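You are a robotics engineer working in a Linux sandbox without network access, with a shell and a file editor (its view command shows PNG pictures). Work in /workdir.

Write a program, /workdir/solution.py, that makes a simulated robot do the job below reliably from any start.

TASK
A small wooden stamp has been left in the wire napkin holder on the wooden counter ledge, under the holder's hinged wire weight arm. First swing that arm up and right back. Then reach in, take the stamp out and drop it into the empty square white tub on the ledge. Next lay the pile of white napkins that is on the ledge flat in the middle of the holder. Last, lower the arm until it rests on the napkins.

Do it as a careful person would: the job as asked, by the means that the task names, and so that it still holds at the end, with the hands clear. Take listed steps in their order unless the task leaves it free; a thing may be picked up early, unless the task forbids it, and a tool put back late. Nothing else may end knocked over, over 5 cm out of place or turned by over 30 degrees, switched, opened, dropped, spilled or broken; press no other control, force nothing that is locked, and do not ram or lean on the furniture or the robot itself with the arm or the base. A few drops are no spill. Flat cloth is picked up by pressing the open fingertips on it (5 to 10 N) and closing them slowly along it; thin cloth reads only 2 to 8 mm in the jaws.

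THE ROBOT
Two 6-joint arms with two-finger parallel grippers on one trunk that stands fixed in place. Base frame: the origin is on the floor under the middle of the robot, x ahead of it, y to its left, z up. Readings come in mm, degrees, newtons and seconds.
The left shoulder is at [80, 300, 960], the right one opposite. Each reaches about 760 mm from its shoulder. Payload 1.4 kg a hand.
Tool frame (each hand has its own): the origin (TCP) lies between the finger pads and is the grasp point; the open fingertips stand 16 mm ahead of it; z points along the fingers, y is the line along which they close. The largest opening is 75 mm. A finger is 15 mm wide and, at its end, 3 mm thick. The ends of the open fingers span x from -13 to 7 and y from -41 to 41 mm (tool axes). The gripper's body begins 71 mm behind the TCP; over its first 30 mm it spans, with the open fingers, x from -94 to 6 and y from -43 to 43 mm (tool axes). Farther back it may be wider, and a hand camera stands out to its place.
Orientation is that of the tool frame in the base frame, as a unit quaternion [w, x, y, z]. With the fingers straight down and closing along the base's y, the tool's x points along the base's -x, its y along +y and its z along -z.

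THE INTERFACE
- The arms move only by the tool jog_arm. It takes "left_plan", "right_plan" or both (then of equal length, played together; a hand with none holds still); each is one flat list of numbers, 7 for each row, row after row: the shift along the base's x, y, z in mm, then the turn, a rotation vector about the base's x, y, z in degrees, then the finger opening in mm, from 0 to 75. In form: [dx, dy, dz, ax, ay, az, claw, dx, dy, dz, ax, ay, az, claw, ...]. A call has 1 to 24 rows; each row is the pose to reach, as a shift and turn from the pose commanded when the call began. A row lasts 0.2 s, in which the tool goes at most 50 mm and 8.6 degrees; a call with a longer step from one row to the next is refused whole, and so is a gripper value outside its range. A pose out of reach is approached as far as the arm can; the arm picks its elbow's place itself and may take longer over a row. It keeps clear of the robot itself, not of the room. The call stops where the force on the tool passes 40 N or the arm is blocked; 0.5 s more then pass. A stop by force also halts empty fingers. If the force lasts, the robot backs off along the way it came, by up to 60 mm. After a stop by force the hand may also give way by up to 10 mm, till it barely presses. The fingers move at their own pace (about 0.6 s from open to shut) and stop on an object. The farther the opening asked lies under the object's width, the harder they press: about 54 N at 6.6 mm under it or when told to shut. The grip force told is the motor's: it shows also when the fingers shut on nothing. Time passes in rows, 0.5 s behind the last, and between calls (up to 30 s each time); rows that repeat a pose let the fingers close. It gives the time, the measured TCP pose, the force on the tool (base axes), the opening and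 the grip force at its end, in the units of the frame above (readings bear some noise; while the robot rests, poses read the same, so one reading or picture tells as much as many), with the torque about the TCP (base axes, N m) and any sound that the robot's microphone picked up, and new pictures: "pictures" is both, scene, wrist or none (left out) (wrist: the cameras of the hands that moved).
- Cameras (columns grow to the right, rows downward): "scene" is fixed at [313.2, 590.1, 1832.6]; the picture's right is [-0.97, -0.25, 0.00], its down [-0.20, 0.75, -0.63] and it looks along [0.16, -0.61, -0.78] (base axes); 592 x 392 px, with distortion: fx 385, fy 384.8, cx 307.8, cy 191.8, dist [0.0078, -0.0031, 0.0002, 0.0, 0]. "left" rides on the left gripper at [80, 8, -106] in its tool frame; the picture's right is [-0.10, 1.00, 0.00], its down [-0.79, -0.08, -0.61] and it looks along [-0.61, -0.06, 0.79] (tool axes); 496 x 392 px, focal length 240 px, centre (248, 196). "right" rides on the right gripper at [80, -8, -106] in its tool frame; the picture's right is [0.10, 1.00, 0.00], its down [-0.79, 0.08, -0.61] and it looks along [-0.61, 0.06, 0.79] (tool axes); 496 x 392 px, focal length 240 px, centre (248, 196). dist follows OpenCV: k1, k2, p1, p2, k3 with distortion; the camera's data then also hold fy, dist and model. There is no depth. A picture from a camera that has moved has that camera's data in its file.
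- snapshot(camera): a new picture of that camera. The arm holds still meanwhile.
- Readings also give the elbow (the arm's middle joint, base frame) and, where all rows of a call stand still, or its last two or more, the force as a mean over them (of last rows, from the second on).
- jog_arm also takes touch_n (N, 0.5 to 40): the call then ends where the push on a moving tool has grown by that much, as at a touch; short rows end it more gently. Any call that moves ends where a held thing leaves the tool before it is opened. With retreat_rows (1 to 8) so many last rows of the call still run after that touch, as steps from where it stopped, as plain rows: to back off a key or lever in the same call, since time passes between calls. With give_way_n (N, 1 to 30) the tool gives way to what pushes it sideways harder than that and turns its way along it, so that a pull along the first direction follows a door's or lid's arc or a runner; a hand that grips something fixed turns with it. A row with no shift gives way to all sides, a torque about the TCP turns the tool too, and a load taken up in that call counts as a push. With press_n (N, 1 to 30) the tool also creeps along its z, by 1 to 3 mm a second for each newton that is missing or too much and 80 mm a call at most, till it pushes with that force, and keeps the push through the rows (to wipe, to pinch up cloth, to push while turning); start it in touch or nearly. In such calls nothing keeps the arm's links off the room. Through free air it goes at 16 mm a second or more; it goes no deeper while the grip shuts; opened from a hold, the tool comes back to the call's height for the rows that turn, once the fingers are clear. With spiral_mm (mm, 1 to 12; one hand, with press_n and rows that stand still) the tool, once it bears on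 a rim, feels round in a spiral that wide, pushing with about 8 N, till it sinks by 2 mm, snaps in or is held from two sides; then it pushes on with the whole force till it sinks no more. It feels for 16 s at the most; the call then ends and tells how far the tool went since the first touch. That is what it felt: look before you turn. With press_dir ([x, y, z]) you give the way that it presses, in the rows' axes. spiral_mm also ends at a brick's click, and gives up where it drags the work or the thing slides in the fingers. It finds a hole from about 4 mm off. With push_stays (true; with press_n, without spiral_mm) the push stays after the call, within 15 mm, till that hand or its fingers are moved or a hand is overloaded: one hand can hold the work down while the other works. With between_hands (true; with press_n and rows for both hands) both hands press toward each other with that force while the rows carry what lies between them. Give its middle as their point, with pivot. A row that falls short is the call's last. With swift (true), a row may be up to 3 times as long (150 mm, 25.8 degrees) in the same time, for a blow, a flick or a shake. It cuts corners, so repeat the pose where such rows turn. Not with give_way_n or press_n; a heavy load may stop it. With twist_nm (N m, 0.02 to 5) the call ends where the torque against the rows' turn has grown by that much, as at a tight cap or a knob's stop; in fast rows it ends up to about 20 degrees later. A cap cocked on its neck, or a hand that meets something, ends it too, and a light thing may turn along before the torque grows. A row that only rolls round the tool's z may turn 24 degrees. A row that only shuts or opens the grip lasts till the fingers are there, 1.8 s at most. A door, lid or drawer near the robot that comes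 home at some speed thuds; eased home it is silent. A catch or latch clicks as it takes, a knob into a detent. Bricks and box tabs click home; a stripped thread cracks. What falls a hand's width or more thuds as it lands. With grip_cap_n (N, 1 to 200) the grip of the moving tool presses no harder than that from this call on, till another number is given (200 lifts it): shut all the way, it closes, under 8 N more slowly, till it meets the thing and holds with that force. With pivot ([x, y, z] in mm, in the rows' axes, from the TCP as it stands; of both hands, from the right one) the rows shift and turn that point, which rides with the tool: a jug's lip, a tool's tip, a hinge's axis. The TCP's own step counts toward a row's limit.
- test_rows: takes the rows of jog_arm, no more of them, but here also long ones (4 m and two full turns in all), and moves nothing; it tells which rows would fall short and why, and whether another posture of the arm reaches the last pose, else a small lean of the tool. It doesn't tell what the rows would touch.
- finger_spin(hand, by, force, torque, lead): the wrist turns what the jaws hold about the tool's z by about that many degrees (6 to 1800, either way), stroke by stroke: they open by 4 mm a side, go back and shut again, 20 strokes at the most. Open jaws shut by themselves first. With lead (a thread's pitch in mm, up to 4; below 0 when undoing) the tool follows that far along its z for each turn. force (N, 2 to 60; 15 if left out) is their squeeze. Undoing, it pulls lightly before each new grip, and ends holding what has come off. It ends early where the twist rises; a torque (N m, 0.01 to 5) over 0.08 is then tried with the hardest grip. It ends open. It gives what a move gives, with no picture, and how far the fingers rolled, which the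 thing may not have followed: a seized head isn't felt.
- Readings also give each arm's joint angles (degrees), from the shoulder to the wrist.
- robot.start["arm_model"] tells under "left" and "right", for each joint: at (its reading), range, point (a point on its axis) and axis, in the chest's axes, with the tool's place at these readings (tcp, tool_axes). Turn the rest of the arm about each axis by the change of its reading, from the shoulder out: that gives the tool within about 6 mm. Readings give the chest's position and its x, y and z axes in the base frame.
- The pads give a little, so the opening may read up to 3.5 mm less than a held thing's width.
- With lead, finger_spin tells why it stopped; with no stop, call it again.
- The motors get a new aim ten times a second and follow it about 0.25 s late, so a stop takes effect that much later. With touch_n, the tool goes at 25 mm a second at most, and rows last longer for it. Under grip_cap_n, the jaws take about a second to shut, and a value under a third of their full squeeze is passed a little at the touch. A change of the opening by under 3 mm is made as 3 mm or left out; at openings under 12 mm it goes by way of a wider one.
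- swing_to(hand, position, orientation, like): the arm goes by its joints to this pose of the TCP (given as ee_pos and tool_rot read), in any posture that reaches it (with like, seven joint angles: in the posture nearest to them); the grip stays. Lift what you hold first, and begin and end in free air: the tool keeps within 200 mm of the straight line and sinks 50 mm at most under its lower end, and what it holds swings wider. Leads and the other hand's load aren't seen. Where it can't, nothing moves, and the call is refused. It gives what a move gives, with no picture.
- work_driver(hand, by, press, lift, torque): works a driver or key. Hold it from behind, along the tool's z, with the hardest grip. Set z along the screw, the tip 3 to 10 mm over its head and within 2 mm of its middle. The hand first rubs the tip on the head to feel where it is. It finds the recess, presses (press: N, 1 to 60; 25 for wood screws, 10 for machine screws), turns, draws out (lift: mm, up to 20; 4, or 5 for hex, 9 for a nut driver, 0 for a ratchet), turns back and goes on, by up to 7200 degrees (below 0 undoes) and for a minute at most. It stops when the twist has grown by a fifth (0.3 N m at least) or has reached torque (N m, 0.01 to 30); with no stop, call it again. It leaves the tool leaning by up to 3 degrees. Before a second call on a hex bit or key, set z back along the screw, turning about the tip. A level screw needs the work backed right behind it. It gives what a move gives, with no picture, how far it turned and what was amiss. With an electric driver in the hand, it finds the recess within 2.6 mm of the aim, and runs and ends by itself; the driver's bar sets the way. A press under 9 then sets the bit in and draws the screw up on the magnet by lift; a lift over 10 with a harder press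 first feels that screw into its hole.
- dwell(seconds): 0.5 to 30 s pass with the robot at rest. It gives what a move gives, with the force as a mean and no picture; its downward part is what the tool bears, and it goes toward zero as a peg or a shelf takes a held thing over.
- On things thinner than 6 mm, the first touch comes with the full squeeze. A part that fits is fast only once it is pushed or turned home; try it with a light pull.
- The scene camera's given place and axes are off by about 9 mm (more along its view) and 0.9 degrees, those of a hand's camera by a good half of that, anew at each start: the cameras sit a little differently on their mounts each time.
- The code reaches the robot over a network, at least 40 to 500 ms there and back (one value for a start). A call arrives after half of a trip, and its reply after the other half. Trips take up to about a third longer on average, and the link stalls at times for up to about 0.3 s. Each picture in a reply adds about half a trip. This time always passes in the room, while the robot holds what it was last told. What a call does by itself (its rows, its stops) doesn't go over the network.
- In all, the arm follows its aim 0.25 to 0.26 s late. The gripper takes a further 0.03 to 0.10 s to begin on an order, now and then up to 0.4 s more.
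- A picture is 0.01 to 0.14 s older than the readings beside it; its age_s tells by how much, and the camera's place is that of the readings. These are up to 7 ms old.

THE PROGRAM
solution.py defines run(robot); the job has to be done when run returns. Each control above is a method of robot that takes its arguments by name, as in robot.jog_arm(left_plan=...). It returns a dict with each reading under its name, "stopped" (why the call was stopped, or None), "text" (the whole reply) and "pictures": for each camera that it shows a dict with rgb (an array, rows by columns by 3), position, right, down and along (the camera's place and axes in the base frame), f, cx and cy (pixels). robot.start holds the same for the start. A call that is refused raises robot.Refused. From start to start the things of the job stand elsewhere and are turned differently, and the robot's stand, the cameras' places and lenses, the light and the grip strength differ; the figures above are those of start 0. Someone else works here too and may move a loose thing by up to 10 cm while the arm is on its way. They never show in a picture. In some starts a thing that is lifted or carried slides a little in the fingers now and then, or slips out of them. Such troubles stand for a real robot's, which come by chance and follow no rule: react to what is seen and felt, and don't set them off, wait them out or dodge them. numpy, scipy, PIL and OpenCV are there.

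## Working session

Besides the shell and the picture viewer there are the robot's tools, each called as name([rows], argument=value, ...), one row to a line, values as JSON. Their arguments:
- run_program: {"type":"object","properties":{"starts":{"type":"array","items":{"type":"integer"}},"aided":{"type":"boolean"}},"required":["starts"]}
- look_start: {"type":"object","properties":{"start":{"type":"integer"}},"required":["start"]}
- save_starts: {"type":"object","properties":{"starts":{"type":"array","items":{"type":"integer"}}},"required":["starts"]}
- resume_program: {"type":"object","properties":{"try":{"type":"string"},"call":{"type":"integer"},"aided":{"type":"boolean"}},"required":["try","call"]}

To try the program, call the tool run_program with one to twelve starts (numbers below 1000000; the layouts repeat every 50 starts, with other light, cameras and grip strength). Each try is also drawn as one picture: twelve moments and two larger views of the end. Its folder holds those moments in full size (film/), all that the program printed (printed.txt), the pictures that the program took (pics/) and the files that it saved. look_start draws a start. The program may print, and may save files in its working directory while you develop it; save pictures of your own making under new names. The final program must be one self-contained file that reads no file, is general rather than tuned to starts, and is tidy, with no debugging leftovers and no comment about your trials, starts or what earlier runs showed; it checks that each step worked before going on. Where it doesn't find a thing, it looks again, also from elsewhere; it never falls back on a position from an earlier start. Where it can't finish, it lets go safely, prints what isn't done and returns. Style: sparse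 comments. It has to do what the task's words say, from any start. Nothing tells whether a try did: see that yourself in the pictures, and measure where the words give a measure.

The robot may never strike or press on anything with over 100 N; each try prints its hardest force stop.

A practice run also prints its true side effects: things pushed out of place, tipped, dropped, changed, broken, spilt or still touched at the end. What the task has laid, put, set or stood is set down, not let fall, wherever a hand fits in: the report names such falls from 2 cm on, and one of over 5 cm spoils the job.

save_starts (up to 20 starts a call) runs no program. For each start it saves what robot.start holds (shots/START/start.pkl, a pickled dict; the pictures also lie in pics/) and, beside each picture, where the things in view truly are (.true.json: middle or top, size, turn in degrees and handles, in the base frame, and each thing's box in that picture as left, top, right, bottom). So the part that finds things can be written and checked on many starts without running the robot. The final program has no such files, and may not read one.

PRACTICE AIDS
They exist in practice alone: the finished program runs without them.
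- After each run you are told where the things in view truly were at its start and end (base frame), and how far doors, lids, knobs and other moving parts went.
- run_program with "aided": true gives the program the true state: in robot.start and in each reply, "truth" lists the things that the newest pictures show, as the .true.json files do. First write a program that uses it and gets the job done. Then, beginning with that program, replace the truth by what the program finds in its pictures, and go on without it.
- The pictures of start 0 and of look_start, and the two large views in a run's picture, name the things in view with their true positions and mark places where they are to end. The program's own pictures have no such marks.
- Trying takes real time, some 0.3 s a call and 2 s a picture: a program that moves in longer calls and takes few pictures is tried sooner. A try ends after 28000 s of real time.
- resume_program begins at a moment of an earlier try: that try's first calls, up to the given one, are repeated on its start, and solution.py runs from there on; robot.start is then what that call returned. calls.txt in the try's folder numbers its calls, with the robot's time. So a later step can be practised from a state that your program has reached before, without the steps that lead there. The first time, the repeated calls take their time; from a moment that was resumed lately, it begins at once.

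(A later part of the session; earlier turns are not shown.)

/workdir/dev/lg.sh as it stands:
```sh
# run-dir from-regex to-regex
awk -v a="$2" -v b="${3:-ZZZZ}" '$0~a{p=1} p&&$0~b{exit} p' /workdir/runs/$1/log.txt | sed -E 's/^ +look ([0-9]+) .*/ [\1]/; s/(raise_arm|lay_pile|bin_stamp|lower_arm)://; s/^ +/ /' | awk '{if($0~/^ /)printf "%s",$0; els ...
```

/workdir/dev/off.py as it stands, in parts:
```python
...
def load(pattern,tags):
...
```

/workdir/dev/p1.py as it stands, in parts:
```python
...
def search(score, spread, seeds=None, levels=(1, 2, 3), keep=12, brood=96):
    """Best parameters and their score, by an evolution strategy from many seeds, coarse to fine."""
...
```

run_program(starts=[1,7,8,9,10,11,12,13,14,15], aided=true)

```text
start 1: the program ran to its end; ended at 522 s after 234 calls; force stops 0; side effects: none; picture: runs/016_start1/film.png
truly, at the start (base frame, mm): napkin weight arm middle [598.0, 106.0, 1030.0], turned to 32.1 degrees (shut 0.0, open 130.0); loyalty stamp middle [590.0, 95.0, 994.0], turned 6.0 degrees; plastic tub middle [619.0, -88.0, 996.0], turned -57.0 degrees; napkin pile middle [524.0, 392.0, 954.0], turned 84.0 degrees; wire napkin holder middle [592.0, 106.0, 991.0], turned 6.0 degrees; vinegar bottle middle [706.0, 285.0, 979.0], turned -49.0 degrees; oil bottle middle [732.0, 375.0, 943.0], turned 6.0 degrees; tip tin middle [687.0, 522.0, 913.0], turned -44.0 degrees
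truly, at the end (base frame, mm): napkin weight arm middle [604.0, 105.0, 998.0], turned to 5.8 degrees (shut 0.0, open 130.0); loyalty stamp middle [614.0, -89.0, 984.0], turned -12.0 degrees; plastic tub middle [614.0, -91.0, 996.0], turned -56.0 degrees; napkin pile middle [603.0, 87.0, 968.0], turned 92.0 degrees; wire napkin holder middle [594.0, 105.0, 991.0], turned 6.0 degrees; vinegar bottle middle [706.0, 285.0, 979.0], turned -49.0 degrees
truly, parts that move: napkin weight arm turns from 0 (shut) to 130 (open) degrees: 32.1 at the start, 5.8 to 121.1 on the way, 5.8 at the end
the napkins don't lie flat in the holder
the weight arm doesn't rest on the napkins
the weight arm doesn't rest on the napkins
the weight arm doesn't rest on the napkins

start 7: the program ran to its end; ended at 322 s after 152 calls; force stops 0; side effects: none; picture: runs/016_start7/film.png
truly, at the start (base frame, mm): napkin weight arm middle [596.0, -22.0, 1034.0], turned to 32.1 degrees (shut 0.0, open 130.0); loyalty stamp middle [587.0, -32.0, 999.0], turned -5.0 degrees; plastic tub middle [557.0, -282.0, 1001.0], turned 95.0 degrees; napkin pile middle [619.0, 269.0, 959.0], turned -163.0 degrees; wire napkin holder middle [590.0, -22.0, 996.0], turned -5.0 degrees; tip tin middle [765.0, 368.0, 918.0], turned -55.0 degrees; vinegar bottle middle [738.0, 132.0, 984.0], turned -60.0 degrees; oil bottle middle [781.0, 215.0, 948.0], turned -5.0 degrees
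truly, at the end (base frame, mm): napkin weight arm middle [601.0, -22.0, 1003.0], turned to 5.8 degrees (shut 0.0, open 130.0); plastic tub middle [559.0, -285.0, 1001.0], turned 94.0 degrees; napkin pile middle [594.0, -24.0, 973.0], turned 173.0 degrees; wire napkin holder middle [592.0, -22.0, 996.0], turned -5.0 degrees
truly, parts that move: napkin weight arm turns from 0 (shut) to 130 (open) degrees: 32.1 at the start, 5.7 to 122 on the way, 5.8 at the end
the right hand was stopped (out of reach)

start 8: the program ran to its end; ended at 299 s after 147 calls; force stops 0; side effects: none; picture: runs/016_start8/film.png
truly, at the start (base frame, mm): napkin weight arm middle [594.0, 69.0, 1039.0], turned to 32.1 degrees (shut 0.0, open 130.0); loyalty stamp middle [587.0, 58.0, 1004.0], turned 6.0 degrees; plastic tub middle [642.0, -153.0, 1006.0], turned -3.0 degrees; napkin pile middle [543.0, 435.0, 964.0], turned -99.0 degrees; wire napkin holder middle [588.0, 69.0, 1001.0], turned 6.0 degrees; vinegar bottle middle [702.0, 249.0, 989.0], turned -49.0 degrees; tip tin middle [681.0, 486.0, 923.0], turned -44.0 degrees; oil bottle middle [727.0, 339.0, 953.0], turned 6.0 degrees
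truly, at the end (base frame, mm): napkin weight arm middle [600.0, 69.0, 1008.0], turned to 5.8 degrees (shut 0.0, open 130.0); loyalty stamp middle [630.0, -126.0, 995.0], turned 13.0 degrees; plastic tub middle [640.0, -150.0, 1006.0], turned -3.0 degrees; napkin pile middle [595.0, 66.0, 978.0], turned -84.0 degrees; wire napkin holder middle [591.0, 68.0, 1001.0], turned 6.0 degrees; vinegar bottle middle [702.0, 249.0, 989.0], turned -49.0 degrees; oil bottle middle [727.0, 339.0, 953.0], turned 6.0 degrees
truly, parts that move: napkin weight arm turns from 0 (shut) to 130 (open) degrees: 32.1 at the start, 5.6 to 120.4 on the way, 5.8 at the end

start 9: the program ran to its end; ended at 171 s after 79 calls; force stops 0; side effects: none; picture: runs/016_start9/film.png
truly, at the start (base frame, mm): napkin weight arm middle [592.0, 21.0, 1035.0], turned to 32.1 degrees (shut 0.0, open 130.0); loyalty stamp middle [584.0, 10.0, 999.0], turned 3.0 degrees; plastic tub middle [621.0, -258.0, 1001.0], turned 14.0 degrees; napkin pile middle [545.0, 284.0, 959.0], turned 15.0 degrees; wire napkin holder middle [586.0, 20.0, 996.0], turned 3.0 degrees; tip tin middle [704.0, 431.0, 918.0], turned -47.0 degrees; vinegar bottle middle [710.0, 193.0, 984.0], turned -52.0 degrees; oil bottle middle [741.0, 282.0, 948.0], turned 3.0 degrees
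truly, at the end (base frame, mm): napkin weight arm middle [671.0, 24.0, 1095.0], turned to 120.6 degrees (shut 0.0, open 130.0); loyalty stamp middle [617.0, -262.0, 989.0], turned -11.0 degrees; plastic tub middle [622.0, -258.0, 1001.0], turned 14.0 degrees; napkin pile middle [545.0, 284.0, 959.0], turned 15.0 degrees; wire napkin holder middle [588.0, 20.0, 996.0], turned 2.0 degrees; vinegar bottle middle [710.0, 193.0, 984.0], turned -52.0 degrees
truly, parts that move: napkin weight arm turns from 0 (shut) to 130 (open) degrees: 32.1 at the start, 32.1 to 120.6 on the way, 120.6 at the end
the stamp is not in the tub
the stamp is not in sight
the stamp is not in sight

start 10: the program ran to its end; ended at 335 s after 146 calls; force stops 0; side effects: none; picture: runs/016_start10/film.png
truly, at the start (base frame, mm): napkin weight arm middle [591.0, -62.0, 1032.0], turned to 32.1 degrees (shut 0.0, open 130.0); loyalty stamp middle [582.0, -71.0, 996.0], turned -4.0 degrees; plastic tub middle [572.0, -309.0, 998.0], turned 90.0 degrees; napkin pile middle [603.0, 295.0, 956.0], turned -78.0 degrees; wire napkin holder middle [585.0, -61.0, 994.0], turned -4.0 degrees; tip tin middle [750.0, 333.0, 916.0], turned -54.0 degrees; vinegar bottle middle [729.0, 96.0, 981.0], turned -59.0 degrees; oil bottle middle [770.0, 181.0, 946.0], turned -4.0 degrees
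truly, at the end (base frame, mm): napkin weight arm middle [598.0, -60.0, 1000.0], turned to 5.8 degrees (shut 0.0, open 130.0); loyalty stamp middle [570.0, -316.0, 986.0], turned 0.0 degrees; plastic tub middle [572.0, -309.0, 998.0], turned 90.0 degrees; napkin pile middle [585.0, -57.0, 970.0], turned -94.0 degrees; wire napkin holder middle [589.0, -60.0, 994.0], turned -3.0 degrees
truly, parts that move: napkin weight arm turns from 0 (shut) to 130 (open) degrees: 32.1 at the start, 5.8 to 121.8 on the way, 5.8 at the end
the napkins don't lie flat in the holder

start 11: the program ran to its end; ended at 313 s after 133 calls; force stops 0; side effects: none; picture: runs/016_start11/film.png
truly, at the start (base frame, mm): napkin weight arm middle [555.0, -23.0, 1045.0], turned to 32.1 degrees (shut 0.0, open 130.0); loyalty stamp middle [547.0, -34.0, 1010.0], turned 5.0 degrees; plastic tub middle [556.0, -309.0, 1012.0], turned -14.0 degrees; napkin pile middle [507.0, 267.0, 970.0], turned 56.0 degrees; wire napkin holder middle [549.0, -23.0, 1007.0], turned 5.0 degrees; tip tin middle [648.0, 393.0, 929.0], turned -45.0 degrees; oil bottle middle [692.0, 245.0, 959.0], turned 5.0 degrees; vinegar bottle middle [665.0, 155.0, 995.0], turned -50.0 degrees
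truly, at the end (base frame, mm): napkin weight arm middle [560.0, -23.0, 1014.0], turned to 5.8 degrees (shut 0.0, open 130.0); loyalty stamp middle [556.0, -316.0, 1000.0], turned 3.0 degrees; plastic tub middle [555.0, -310.0, 1012.0], turned -14.0 degrees; napkin pile middle [546.0, -25.0, 984.0], turned 94.0 degrees; wire napkin holder middle [551.0, -24.0, 1007.0], turned 5.0 degrees; tip tin middle [648.0, 393.0, 929.0], turned -45.0 degrees; vinegar bottle middle [665.0, 155.0, 995.0], turned -50.0 degrees; oil bottle middle [692.0, 245.0, 959.0], turned 5.0 degrees; wrapped slice middle [677.0, 568.0, 1118.0], turned 6.0 degrees
truly, parts that move: napkin weight arm turns from 0 (shut) to 130 (open) degrees: 32.1 at the start, 5.8 to 121.8 on the way, 5.8 at the end

start 12: the program ran to its end; ended at 327 s after 142 calls; force stops 0; side effects: none; picture: runs/016_start12/film.png
truly, at the start (base frame, mm): napkin weight arm middle [522.0, 71.0, 1045.0], turned to 32.1 degrees (shut 0.0, open 130.0); loyalty stamp middle [514.0, 60.0, 1010.0], turned 4.0 degrees; plastic tub middle [528.0, -197.0, 1012.0], turned -137.0 degrees; napkin pile middle [460.0, 456.0, 970.0], turned 50.0 degrees; wire napkin holder middle [516.0, 71.0, 1007.0], turned 4.0 degrees; vinegar bottle middle [637.0, 246.0, 995.0], turned -51.0 degrees; oil bottle middle [666.0, 335.0, 959.0], turned 4.0 degrees; tip tin middle [627.0, 484.0, 929.0], turned -46.0 degrees; salmon tin middle [720.0, 219.0, 886.0], turned -62.0 degrees; salmon tin middle [718.0, 219.0, 925.0], turned -21.0 degrees; salmon tin middle [718.0, 219.0, 964.0], turned -18.0 degrees; salmon tin middle [719.0, 219.0, 1003.0], turned -28.0 degrees; salmon tin middle [718.0, 219.0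, 1042.0], turned -53.0 degrees; sauce bottle middle [749.0, 316.0, 984.0], turned -46.0 degrees
truly, at the end (base frame, mm): napkin weight arm middle [527.0, 70.0, 1014.0], turned to 5.8 degrees (shut 0.0, open 130.0); loyalty stamp middle [525.0, -199.0, 1000.0], turned 1.0 degrees; plastic tub middle [529.0, -196.0, 1012.0], turned -136.0 degrees; napkin pile middle [515.0, 68.0, 984.0], turned 93.0 degrees; wire napkin holder middle [518.0, 70.0, 1007.0], turned 3.0 degrees; vinegar bottle middle [637.0, 246.0, 995.0], turned -51.0 degrees; oil bottle middle [666.0, 335.0, 959.0], turned 4.0 degrees; salmon tin middle [719.0, 219.0, 1120.0], turned -3.0 degrees; salmon tin middle [720.0, 219.0, 1081.0], turned -86.0 degrees; salmon tin middle [718.0, 219.0, 1042.0], turned -53.0 degrees; tip tin middle [627.0, 484.0, 929.0], turned -46.0 degrees; salmon tin middle [719.0, 219.0, 1003.0], turned -28.0 degrees; salmon tin middle [718.0, 219.0, 964.0], turned -18.0 degrees
truly, parts that move: napkin weight arm turns from 0 (shut) to 130 (open) degrees: 32.1 at the start, 5.6 to 121 on the way, 5.8 at the end

start 13: the program ran to its end; ended at 122 s after 58 calls; force stops 0; side effects: none; picture: runs/016_start13/film.png
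truly, at the start (base frame, mm): napkin weight arm middle [603.0, 62.0, 1034.0], turned to 32.1 degrees (shut 0.0, open 130.0); loyalty stamp middle [595.0, 51.0, 998.0], turned 3.0 degrees; plastic tub middle [594.0, -137.0, 1000.0], turned 168.0 degrees; napkin pile middle [607.0, 259.0, 958.0], turned 92.0 degrees; wire napkin holder middle [597.0, 62.0, 995.0], turned 3.0 degrees; vinegar bottle middle [722.0, 234.0, 983.0], turned -52.0 degrees; oil bottle middle [753.0, 322.0, 947.0], turned 3.0 degrees; tip tin middle [717.0, 472.0, 917.0], turned -47.0 degrees; salmon tin middle [803.0, 206.0, 913.0], turned -22.0 degrees; salmon tin middle [804.0, 206.0, 874.0], turned -64.0 degrees; salmon tin middle [803.0, 206.0, 952.0], turned -20.0 degrees; salmon tin middle [804.0, 206.0, 991.0], turned -29.0 degrees; salmon tin middle [803.0, 206.0, 1030.0], turned -54.0 degrees
truly, at the end (base frame, mm): napkin weight arm middle [681.0, 65.0, 1094.0], turned to 121.5 degrees (shut 0.0, open 130.0); loyalty stamp middle [596.0, 52.0, 998.0], turned 2.0 degrees; plastic tub middle [594.0, -137.0, 1000.0], turned 168.0 degrees; napkin pile middle [607.0, 259.0, 958.0], turned 92.0 degrees; wire napkin holder middle [598.0, 62.0, 995.0], turned 2.0 degrees; salmon tin middle [804.0, 206.0, 1108.0], turned -5.0 degrees; salmon tin middle [805.0, 206.0, 1069.0], turned -87.0 degrees; vinegar bottle middle [722.0, 234.0, 983.0], turned -52.0 degrees; salmon tin middle [803.0, 206.0, 1030.0], turned -54.0 degrees; salmon tin middle [804.0, 206.0, 991.0], turned -29.0 degrees; salmon tin middle [803.0, 206.0, 952.0], turned -20.0 degrees; salmon tin middle [803.0, 206.0, 913.0], turned -22.0 degrees; napkin dispenser middle [801.0, -81.0, 1461.0], turned -19.0 degrees
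truly, parts that move: napkin weight arm turns from 0 (shut) to 130 (open) degrees: 32.1 at the start, 32.1 to 121.5 on the way, 121.5 at the end
the right hand was stopped (out of reach)
the right hand was stopped (out of reach)
failed the right hand was stopped (out of reach)

start 14: the program ran to its end; ended at 318 s after 140 calls; force stops 0; side effects: none; picture: runs/016_start14/film.png
truly, at the start (base frame, mm): napkin weight arm middle [583.0, -22.0, 1047.0], turned to 32.1 degrees (shut 0.0, open 130.0); loyalty stamp middle [573.0, -31.0, 1011.0], turned -7.0 degrees; plastic tub middle [541.0, -288.0, 1013.0], turned -110.0 degrees; napkin pile middle [583.0, 270.0, 971.0], turned -46.0 degrees; wire napkin holder middle [577.0, -21.0, 1009.0], turned -7.0 degrees; tip tin middle [761.0, 365.0, 931.0], turned -57.0 degrees; vinegar bottle middle [728.0, 129.0, 996.0], turned -62.0 degrees; oil bottle middle [773.0, 211.0, 961.0], turned -7.0 degrees
truly, at the end (base frame, mm): napkin weight arm middle [589.0, -19.0, 1015.0], turned to 5.8 degrees (shut 0.0, open 130.0); loyalty stamp middle [549.0, -294.0, 1001.0], turned -11.0 degrees; plastic tub middle [543.0, -290.0, 1013.0], turned -111.0 degrees; napkin pile middle [587.0, -22.0, 985.0], turned -8.0 degrees; wire napkin holder middle [579.0, -18.0, 1009.0], turned -6.0 degrees
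truly, parts that move: napkin weight arm turns from 0 (shut) to 130 (open) degrees: 32.1 at the start, 5.4 to 121.6 on the way, 5.8 at the end

start 15: the program ran to its end; ended at 276 s after 142 calls; force stops 0; side effects: none; picture: runs/016_start15/film.png
truly, at the start (base frame, mm): napkin weight arm middle [588.0, -23.0, 1039.0], turned to 32.1 degrees (shut 0.0, open 130.0); loyalty stamp middle [579.0, -32.0, 1003.0], turned -6.0 degrees; plastic tub middle [539.0, -258.0, 1005.0], turned -108.0 degrees; napkin pile middle [591.0, 348.0, 963.0], turned -85.0 degrees; wire napkin holder middle [582.0, -22.0, 1000.0], turned -6.0 degrees; tip tin middle [758.0, 368.0, 923.0], turned -56.0 degrees; vinegar bottle middle [730.0, 131.0, 988.0], turned -61.0 degrees; oil bottle middle [773.0, 214.0, 953.0], turned -6.0 degrees
truly, at the end (base frame, mm): napkin weight arm middle [596.0, -21.0, 1007.0], turned to 5.8 degrees (shut 0.0, open 130.0); loyalty stamp middle [530.0, -261.0, 993.0], turned -8.0 degrees; plastic tub middle [538.0, -259.0, 1005.0], turned -108.0 degrees; napkin pile middle [599.0, -27.0, 977.0], turned -100.0 degrees; wire napkin holder middle [587.0, -21.0, 1000.0], turned -5.0 degrees
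truly, parts that move: napkin weight arm turns from 0 (shut) to 130 (open) degrees: 32.1 at the start, 5.5 to 119.4 on the way, 5.8 at the end
```

```bash
cd /workdir && python dev/sm.py 016 1 1 | sed 's/the //g; s/weight //g' | cut -c1-330; grep -h -B2 -A1 'FAILED.*reach' runs/016_start7/log.txt runs/016_start13/log.txt | cut -c1-260
```

```text
1 a96.4 H(1 -0) | S-T(0 2 -12) T(-5 -2) | !!napkins don't lie flat in holder!! | P-H(6 -19 z22 y-4) | !!arm doesn't rest on napkins!! | !!arm doesn't rest on napkins!! | !!arm doesn't rest on napkins!! | a-18.9 H(2 -1) P-H(7 -19) sh05 A21/56 A16/43 A88/32 A15/65 A18/65 A21/52 A21/50 A16/46 A24/43 A17/44 A24/40 A15/43
7 a97.3 H(0 0) | !!right hand was stopped (out of reach)!! | S-T(-5 3 -12) T(2 -3) | P-H(2 -1 z22 y-2) | a-18.9 H(2 0) P-H(2 -2) sh05 A22/37 A93/42 A-19/44
8 a95.7 H(3 -2) | S-T(-7 25 -11 t49) T(-2 4) | P-H(4 -2 z22) | a-18.9 H(3 -1) P-H(4 -2) sh08 A19/46 A96/50 A23/46 A-18/55
9 a95.9 H(2 -0 y-1) | !!stamp is not in tub!! | !!stamp is not in sight!! | !!stamp is not in sight!! | S-T(-5 -4 -12) T(1 0) sh02 sh02 sh02
10 a97.1 H(-0 1 y1) | S-T(-2 -7 -12) T(0 0) | !!napkins don't lie flat in holder!! | P-H(-4 3 z22) | a-18.9 H(4 1 y1) P-H(-4 3) sh05 A25/46 A94/35 A92/42 A22/39 A-19/36
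11 a97.1 H(0 0) | S-T(1 -6 -12) T(-1 -1) | P-H(-5 -0 z22 y-1) | a-18.9 H(2 -1) P-H(-5 -0) sh07 A18/56 A95/50 A-20/50
12 a96.3 H(1 -1) | S-T(-4 -3 -12) T(1 1) | P-H(-3 -2 z22 y-1) | a-18.9 H(2 -1 y-1) P-H(-3 -2) sh04 A21/61 A96/42 A21/56 A-21/47
13 a96.8 H(1 -0) | !!right hand was stopped (out of reach)!! | !!right hand was stopped (out of reach)!! | !!right hand was stopped (out of reach)!! | S-T(10 189 -2) T(0 0) sh00
14 a96.9 H(-0 2 y1) | S-T(6 -3 -12) T(2 -2) | P-H(7 -3 z22 y-2) | a-18.9 H(2 3 y1) P-H(8 -3) sh06 A22/48 A93/54 A-19/48
15 a94.7 H(5 2 y1) | S-T(-8 -3 -12) T(-1 -1) | P-H(12 -5 z22 y-4) | a-18.9 H(5 2 y1) P-H(12 -5) sh05 A22/47 A17/42 A17/37 A-20/43
fit holder survey:10 20 [49, 57, 59] 78 99
fit holder raise_arm:2 10 [85, 86, 86] 91 110
find stamp raise_arm:2 10 [55, 64, 74] 80 91
fit holder raise_arm:9 20 [92, 93, 93] 106 115
fit_arm raise_arm:14 10 [56, 57, 57] 61 72
fit_arm raise_arm:20 10 [51, 57, 61] 68 73
fit tub bin_stamp:2 14 [61, 81, 86] 93 102
fit holder bin_stamp:5/take_stamp:10 12 [78, 83, 83] 96 110
find stamp bin_stamp:5/take_stamp:10 12 [8, 13, 56] 82 96
fit holder bin_stamp:5/take_stamp:12 10 [93, 95, 96] 100 110
find stamp bin_stamp:5/take_stamp:12 10 [58, 68, 81] 91 100
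fit tub bin_stamp:6/drop_stamp:7 13 [47, 50, 50] 57 68
fit tub bin_stamp:7/stamp_in_tub:6 9 [74, 77, 81] 90 97
fit holder lay_pile:2/pile_in_holder:1 10 [89, 92, 96] 108 120
find pile lay_pile:2/pile_in_holder:1 10 [32, 33, 43] 47 57
fit holder lay_pile:10/pile_in_holder:1 13 [74, 76, 78] 87 97
find pile lay_pile:10/pile_in_holder:1 13 [30, 47, 72] 84 88
fit pile lay_pile:3 8 [70, 76, 86] 89 97
fit pile lay_pile:4/slide_to_edge:8 31 [86, 87, 87] 92 107
fit pile lay_pile:4/slide_to_edge:16/drag:20 16 [72, 81, 85] 88 106
fit pile lay_pile:5/take_pile:8 8 [94, 97, 98] 102 110
fit holder lay_pile:7 8 [75, 76, 81] 85 93
fit holder lower_arm:2 10 [75, 77, 77] 83 92
fit holder lower_arm:3 20 [60, 67, 69] 74 83
fit_arm lower_arm:5 14 [21, 34, 36] 55 69
fit_arm lower_arm:7 8 [44, 55, 57] 59 70
fit holder lower_arm:13/arm_rests:2 15 [72, 73, 75] 84 94
fit pile lay_pile:4/slide_to_edge:14/drag:20 5 [76, 88, 93] 93 99
fit tub bin_stamp:3/stamp_in_tub:6 3 [78, 90, 97] 90 97
   look 12 r bin_stamp:6/drop_stamp:7/approach:5
   fit tub (78 -242 186) err (2.3 0.0 -4.7 -2.2 -1.1 0.8) q 0.47
FAILED the right hand was stopped (out of reach)
R bin_stamp:6/drop_stamp:9 (45 -240 170) p35 lag (0.0 0.0 0.0) w29.5 right hand out of reach, approached as far as the arm can: row 1 (row 1: the arm can't take that pose from this posture; short by 8.0 mm and 3.0 degrees)
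--
R bin_stamp:5/take_stamp:13 (-2.4 43 56) p35 lag (2.1 0.3 7.6) w65.0
R bin_stamp:5/take_stamp:13 (1.5 44 74) p32 lag (-1.8 -0.9 -10.8) w65.0
FAILED the right hand was stopped (out of reach)
R bin_stamp:5/take_stamp:13 (0.3 44 83) p31 lag (0.0 0.0 0.0) w65.0 right hand out of reach, approached as far as the arm can: row 1 (row 1: the arm is stretched; short by 9.0 mm and 0.0 degrees)
--
   fit tub (-13.1 -150 -14.8) err (0.3 0.0 0.2 -1.6 -1.9 -1.7) q 0.78
   share 0.00
FAILED the right hand was stopped (out of reach)
R bin_stamp:5/take_stamp:10/view_holder:3 (-90 -73 161) p51 lag (0.0 0.0 0.0) w75.0 right hand out of reach, approached as far as the arm can: row 9 (row 9: the arm can't take that pose from this posture; short by 11.0 mm and 5.0 degrees)
FAILED the right hand was stopped (out of reach)
R withdraw:5 (-93 -75 164) p51 lag (0.0 0.0 0.0) w75.0 right hand out of reach, approached as far as the arm can: row 1 (row 1: the arm can't take that pose from this posture; short by 9.0 mm and 0.0 degrees)
```

```bash
cd /workdir && sh dev/lg.sh 016_start1 'take_pile:11' 'lower_arm' | sed 's/lag ([^)]*)//; s/pile_in_holder:1.view_holder:3/V/' | cut -c1-260; grep -h 'find pile' runs/016_start15/log.txt; sh dev/lg.sh 016_start7 'take_stamp:23' 'FAILED' | sed 's/lag ([^)]*)//'; python - <<'EOF'
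import pickle,numpy as np
np.set_printoptions(suppress=True,precision=1,linewidth=200)
P=pickle.load(open('runs/016_start13/log.pkl','rb'))[1]
for p in P:
    if 'take_stamp' in p['tag'] or 'in_tub' in p['tag']: print(p['tag'][12:],p['q'],p['lead'],p['sag'])
EOF
```

```text
L 5/take_pile:11 (-127 397 13.3) p25  w60.0
L 5/take_pile:11 (-89 392 14.7) p25  w60.0 TRUE pile (-56 290 19.0) y84 t13
L 5/take_pile:11 (-90 393 49) p25  w60.0 TRUE pile (-47 289 30) y84 t25
L 5/take_pile:11 (-90 393 50) p25  w13.0 TRUE pile (-49 289 40) y84 t25
L 5/take_pile:11 (-91 392 61) p25  w13.0 TRUE pile (-5.6 289 129) y89 t13
L 5/take_pile:14 (-50 389 139) p12  w13.0 TRUE pile (-3.1 9.4 133) y89 t12
L 7/approach:4 (-45 110 141) p12  w13.0 [28] fit holder (2.1 87 -0.1) err (-7.9 -0.0 5.3 0.1 0.0 1.4) q 0.92 TRUE pile (13.0 -20 66) y88 t27
L 8 (-34 86 92) p28  w13.0 TRUE pile (13.0 -20 49) y88 t27
L 8 (-34 87 75) p28  w13.0 TRUE pile (14.0 -21 45) y88 t27
L 8 (-33 86 70) p28  w13.0 TRUE pile (10.9 -21 36) y87 t16
L 8 (-33 86 68) p28  w50.2 TRUE pile (9.1 -19.0 30) y86 t9
L 8 (-37 86 55) p28  w50.2 TRUE pile (7.1 -18.8 22) y86 t0
L 8 (-64 86 51) p28  w50.2
L 8 (-125 116 153) p28  w50.2
L 10/V (-119 178 139) p48  w75.1 [29] fit holder (2.1 88 0.5) err (7.4 0.0 -3.7 0.2 -3.9 0.8) q 0.76 angle 15.00 0.65 find pile (6.3 -19.8 87) q 0.78
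L 16/drag:18 (5.5 69 78) p45  w69.9
L 16/drag:23 (7.8 67 51) p44  w69.9 TRUE pile (7.1 -18.8 21) y86 t0
L 16/drag:24 (9.2 70 47) p44  w69.9
L 16/drag:26 (7.1 103 46) p45  w69.9 TRUE pile (7.1 -18.8 22) y86 t0
L 16/drag:28 (8.8 102 48) p44  w69.9
L 16/drag:29 (8.0 101 80) p44  w69.9
L 10/V (-119 178 136) p49  w75.1 [30] fit holder (2.0 87 0.3) err (0.5 -0.0 -2.2 -0.4 -0.3 -0.4) q 0.78 angle 18.00 0.65 find pile (6.7 -19.7 86) q 0.81
L 16/drag:18 (6.7 67 79) p45  w69.9
L 16/drag:23 (7.9 66 49) p45  w69.9
L 16/drag:23 (7.1 67 49) p45  w69.9 TRUE pile (7.1 -18.8 21) y86 t0
L 16/drag:24 (7.3 69 46) p45  w69.9
L 16/drag:26 (2.0 101 44) p45  w69.9 TRUE pile (7.1 -18.8 22) y86 t0
L 16/drag:28 (4.9 99 46) p44  w69.9
L 16/drag:29 (3.1 99 79) p44  w69.9
L 10/V (-118 176 140) p48  w75.1 [31] fit holder (1.8 90 0.8) err (-0.1 0.0 0.2 0.6 0.0 0.6) q 0.82 angle 21.00 0.52 find pile (6.2 -18.3 86) q 0.87
L 16/drag:18 (5.8 72 77) p45  w69.9
L 16/drag:23 (6.9 71 50) p45  w69.9 TRUE pile (7.1 -18.8 21) y86 t0
L 16/drag:24 (9.1 72 46) p44  w69.9
L 16/drag:26 (5.5 103 44) p45  w69.9 TRUE pile (7.1 -18.8 22) y86 t0
L 16/drag:28 (6.5 101 48) p45  w69.9
L 16/drag:29 (5.4 100 80) p45  w69.9

   find pile (-6.0 -34 90) q 0.46
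   find pile (10.6 -3.9 -94) q 0.86
   find pile (10.1 -4.0 -95) q 0.86

take_stamp:10/view_holder:3 [38.2 47.3 17.9 74.  99.9 14.6] [ 0.2  0.   1.3 -1.   0.1 -0.1] [-0.   0.4 -0.6  0.1 -0.4 -0.1]
take_stamp:11 [ 39.3  44.3  44.8  40.4 111.1  17.3] [ 0.1  0.5  0.1 -0.7  0.2  0.1] [ 0.  -0.   0.6 -0.2 -0.3 -0.1]
take_stamp:13 [ 37.2  62.1  17.1  47.  110.4  16. ] [-0.1  3.  -5.3  3.1 -0.1 -0.1] [-0.  -0.  -0.1 -0.3 -0.2 -0.1]
take_stamp:13 [ 37.5  61.3  20.5  46.9 111.1  16.2] [-0.1  2.  -5.7  3.   0.1  0.5] [ 0.   0.8 -1.5  1.4  0.1  0.1]
take_stamp:13 [ 37.3  59.5  21.5  44.7 110.9  16.4] [-0.1  3.7 -9.7  5.1 -0.3  0.2] [ 0.   0.8 -4.7  1.4  0.1  0.1]
take_stamp:13 [ 37.4  59.6  19.7  45.7 111.1  16.6] [-0.1  1.4 -9.   4.7 -0.3 -0.2] [ 0.   0.8 -8.6  4.3  0.   0.1]
stamp_in_tub:6/approach:4 [ 27.7  32.6  44.5  61.7 100.4 -81.8] [ -1.1   5.4 -16.8  11.8  -3.3  -0.3] [-0.2  1.3 -8.1  4.4 -0.3  0.3]
take_stamp:10/view_holder:3 [ 29.2  43.8  17.8  79.7  88.4 -33.6] [ -0.6  16.5 -40.2  22.6  -2.5   0.3] [ -0.7  17.  -40.7  23.   -2.2  -0. ]
```

```bash
cd /workdir && python - <<'EOF'
import pickle,numpy as np,glob,re
np.set_printoptions(suppress=True,precision=1,linewidth=200)
K=np.array([1.4,1.4,1.4,.175,.175,.175])
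for f in sorted(glob.glob('runs/016_*/log.pkl')):
  for p in pickle.load(open(f,'rb'))[1]:
    if re.search('16/drag:2[46]' if 'start1/' in f else 'lay_pile:16/drag:26',p['tag']): print(f[14:16],p['tag'][9:],p['q'].round(),'lead',p['lead'],'F',np.linalg.lstsq(np.degrees(p['J'][:3].T)/1000/K[:,None],p['lead']-p['sag'],rcond=None)[0],'lag',p['lag'])
for f in sorted(glob.glob('runs/01[56]_*/log.txt')):
    o=[]
    for l in open(f):
        m=re.search(r'pile \((\S+) (\S+) (\S+)\) y(\S+) t',l)
        if m and float(m[1])<150: ty=float(m[4]); tx=float(m[1])
        m=re.search(r'(fit|find) pile \((\S+) (\S+) (\S+)\).* q (\S+)',l)
        if m and float(m[5])>0.6: o.append('%s%d'%('h' if m[1]=='find' else '',round((float(m[4])-ty)/90)%4))
    print(f[5:16],*o)
EOF
```

```text
1/ 4/slide_to_edge:16/drag:24 [-13.  30.  69.  54.  81.  -9.] lead [0.3 1.  2.1 0.6 0.7 0.1] F [ 0.8  0.3 -4.7] lag [ 1.9 -1.   0.4]
1/ 4/slide_to_edge:16/drag:26 [-12.  24.  80.  47.  88.   3.] lead [ 0.1  1.1  1.4  6.7  1.  -0.1] F [-4.  -0.  -3.2] lag [-3.2 -0.5  1.8]
1/ 4/slide_to_edge:16/drag:24 [-13.  27.  73.  53.  83.  -7.] lead [ 0.3  1.2  1.9  0.3  0.4 -0.3] F [ 1.3  0.3 -5. ] lag [ 4.2 -0.2  0.6]
1/ 4/slide_to_edge:16/drag:26 [-13.  24.  79.  48.  86.   0.] lead [0.1 0.8 2.2 5.5 1.2 0.2] F [-3.   0.5 -3.9] lag [-2.2 -0.4  0.9]
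1/ 4/slide_to_edge:16/drag:24 [-13.  27.  74.  52.  83.  -7.] lead [ 0.3  1.4  1.5  1.1  0.5 -0.4] F [ 0.5 -0.  -4.6] lag [2.4 0.2 0.6]
1/ 4/slide_to_edge:16/drag:26 [-13.  24.  79.  48.  86.  -0.] lead [0.3 1.1 1.8 6.  1.5 0.1] F [-3.5  0.2 -3.7] lag [-2.1  0.   1.2]
1/ 4/slide_to_edge:16/drag:24 [-13.  27.  74.  52.  83.  -6.] lead [ 0.2  1.5  1.   1.4  0.5 -0.3] F [ 0.8  0.3 -5.4] lag [ 3.  -0.5  0.4]
1/ 4/slide_to_edge:16/drag:26 [-13.  24.  79.  49.  86.   0.] lead [ 0.2  0.9  1.4  5.9  1.2 -0.1] F [-3.1  0.3 -4. ] lag [-0.4 -0.3  1.2]
1/ 4/slide_to_edge:16/drag:24 [-12.  27.  74.  54.  84.  -5.] lead [0.  1.1 1.1 0.5 0.3 0. ] F [ 1.3  0.2 -5.1] lag [5.9 0.4 0.5]
1/ 4/slide_to_edge:16/drag:26 [-12.  24.  78.  52.  87.   1.] lead [ 0.6  0.8  1.8  4.   0.6 -0.1] F [-1.3 -0.1 -5.1] lag [4.9 2.3 1.2]
1/ 16/drag:24 [ 24.  44.  51.  42. 108.  24.] lead [ 0.1  1.7  1.4  4.4 -1.3  0.9] F [-0.7 -0.7 -4.7] lag [-2.7 -2.  -3.1]
1/ 16/drag:26 [ 21.  40.  58.  40. 108.  24.] lead [-0.2  1.3  2.1  5.2 -1.1 -1.1] F [-1.5  0.1 -4.4] lag [ -4.3 -13.3   1.2]
1/ 16/drag:24 [ 24.  45.  49.  44. 107.  25.] lead [ 0.1  1.1  1.9  3.3 -1.2  0.5] F [-0.2 -0.5 -4.7] lag [-0.5 -1.9 -1.6]
1/ 16/drag:26 [ 22.  40.  58.  41. 108.  25.] lead [-0.3  1.   2.1  4.7 -1.1 -1.1] F [-1.3  0.4 -4.7] lag [ -1.6 -12.6   1.6]
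1/ 16/drag:24 [ 24.  44.  52.  42. 107.  24.] lead [ 0.1  1.4  1.4  4.4 -1.2  0.7] F [-0.9 -0.4 -4.3] lag [-3.  -0.8 -1.8]
1/ 16/drag:26 [ 21.  40.  58.  41. 107.  24.] lead [-0.3  1.2  2.1  4.8 -1.1 -1. ] F [-1.1  0.2 -4.5] lag [ -2.7 -12.3   1.9]
15 16/drag:26 [ 36.  43.  53.  40. 114.  21.] lead [ 0.2  1.3  2.6  5.6 -1.3  0.9] F [-2.1  0.2 -4.7] lag [ 1.1 -4.2  0.7]
015_start1/
015_start2/ 0 0 0 0 0 0 0 0 0 h0
015_start3/ 0 0 0 0 0 0 0 h0
015_start4/ 0 0 0 0 0 0 0 h0
015_start5/ 0 0 0 0 0 0 0 h0
015_start6/ 0 0 0 0 0 0 0 h0
015_start7/
015_start8/ 0 0 0 0 0 0 0 0 0 h0
016_start1/ 0 0 0 0 0 0 0 0 0 0 0 2 2 h0 h0 h0
016_start10 0 0 0 0 0 0 0 0 h0
016_start11 2 2 2 0 0 0 0 0 h0
016_start12 0 0 0 0 0 0 0 0 0 h0
016_start13
016_start14 0 3 3 0 0 0 0 h0
016_start15 3 0 0 0 0 0 0 h0 h0
016_start7/ 0 0 0 0 0 0 0 h0
016_start8/ 0 0 0 0 0 0 0 0 0 h0
016_start9/
```

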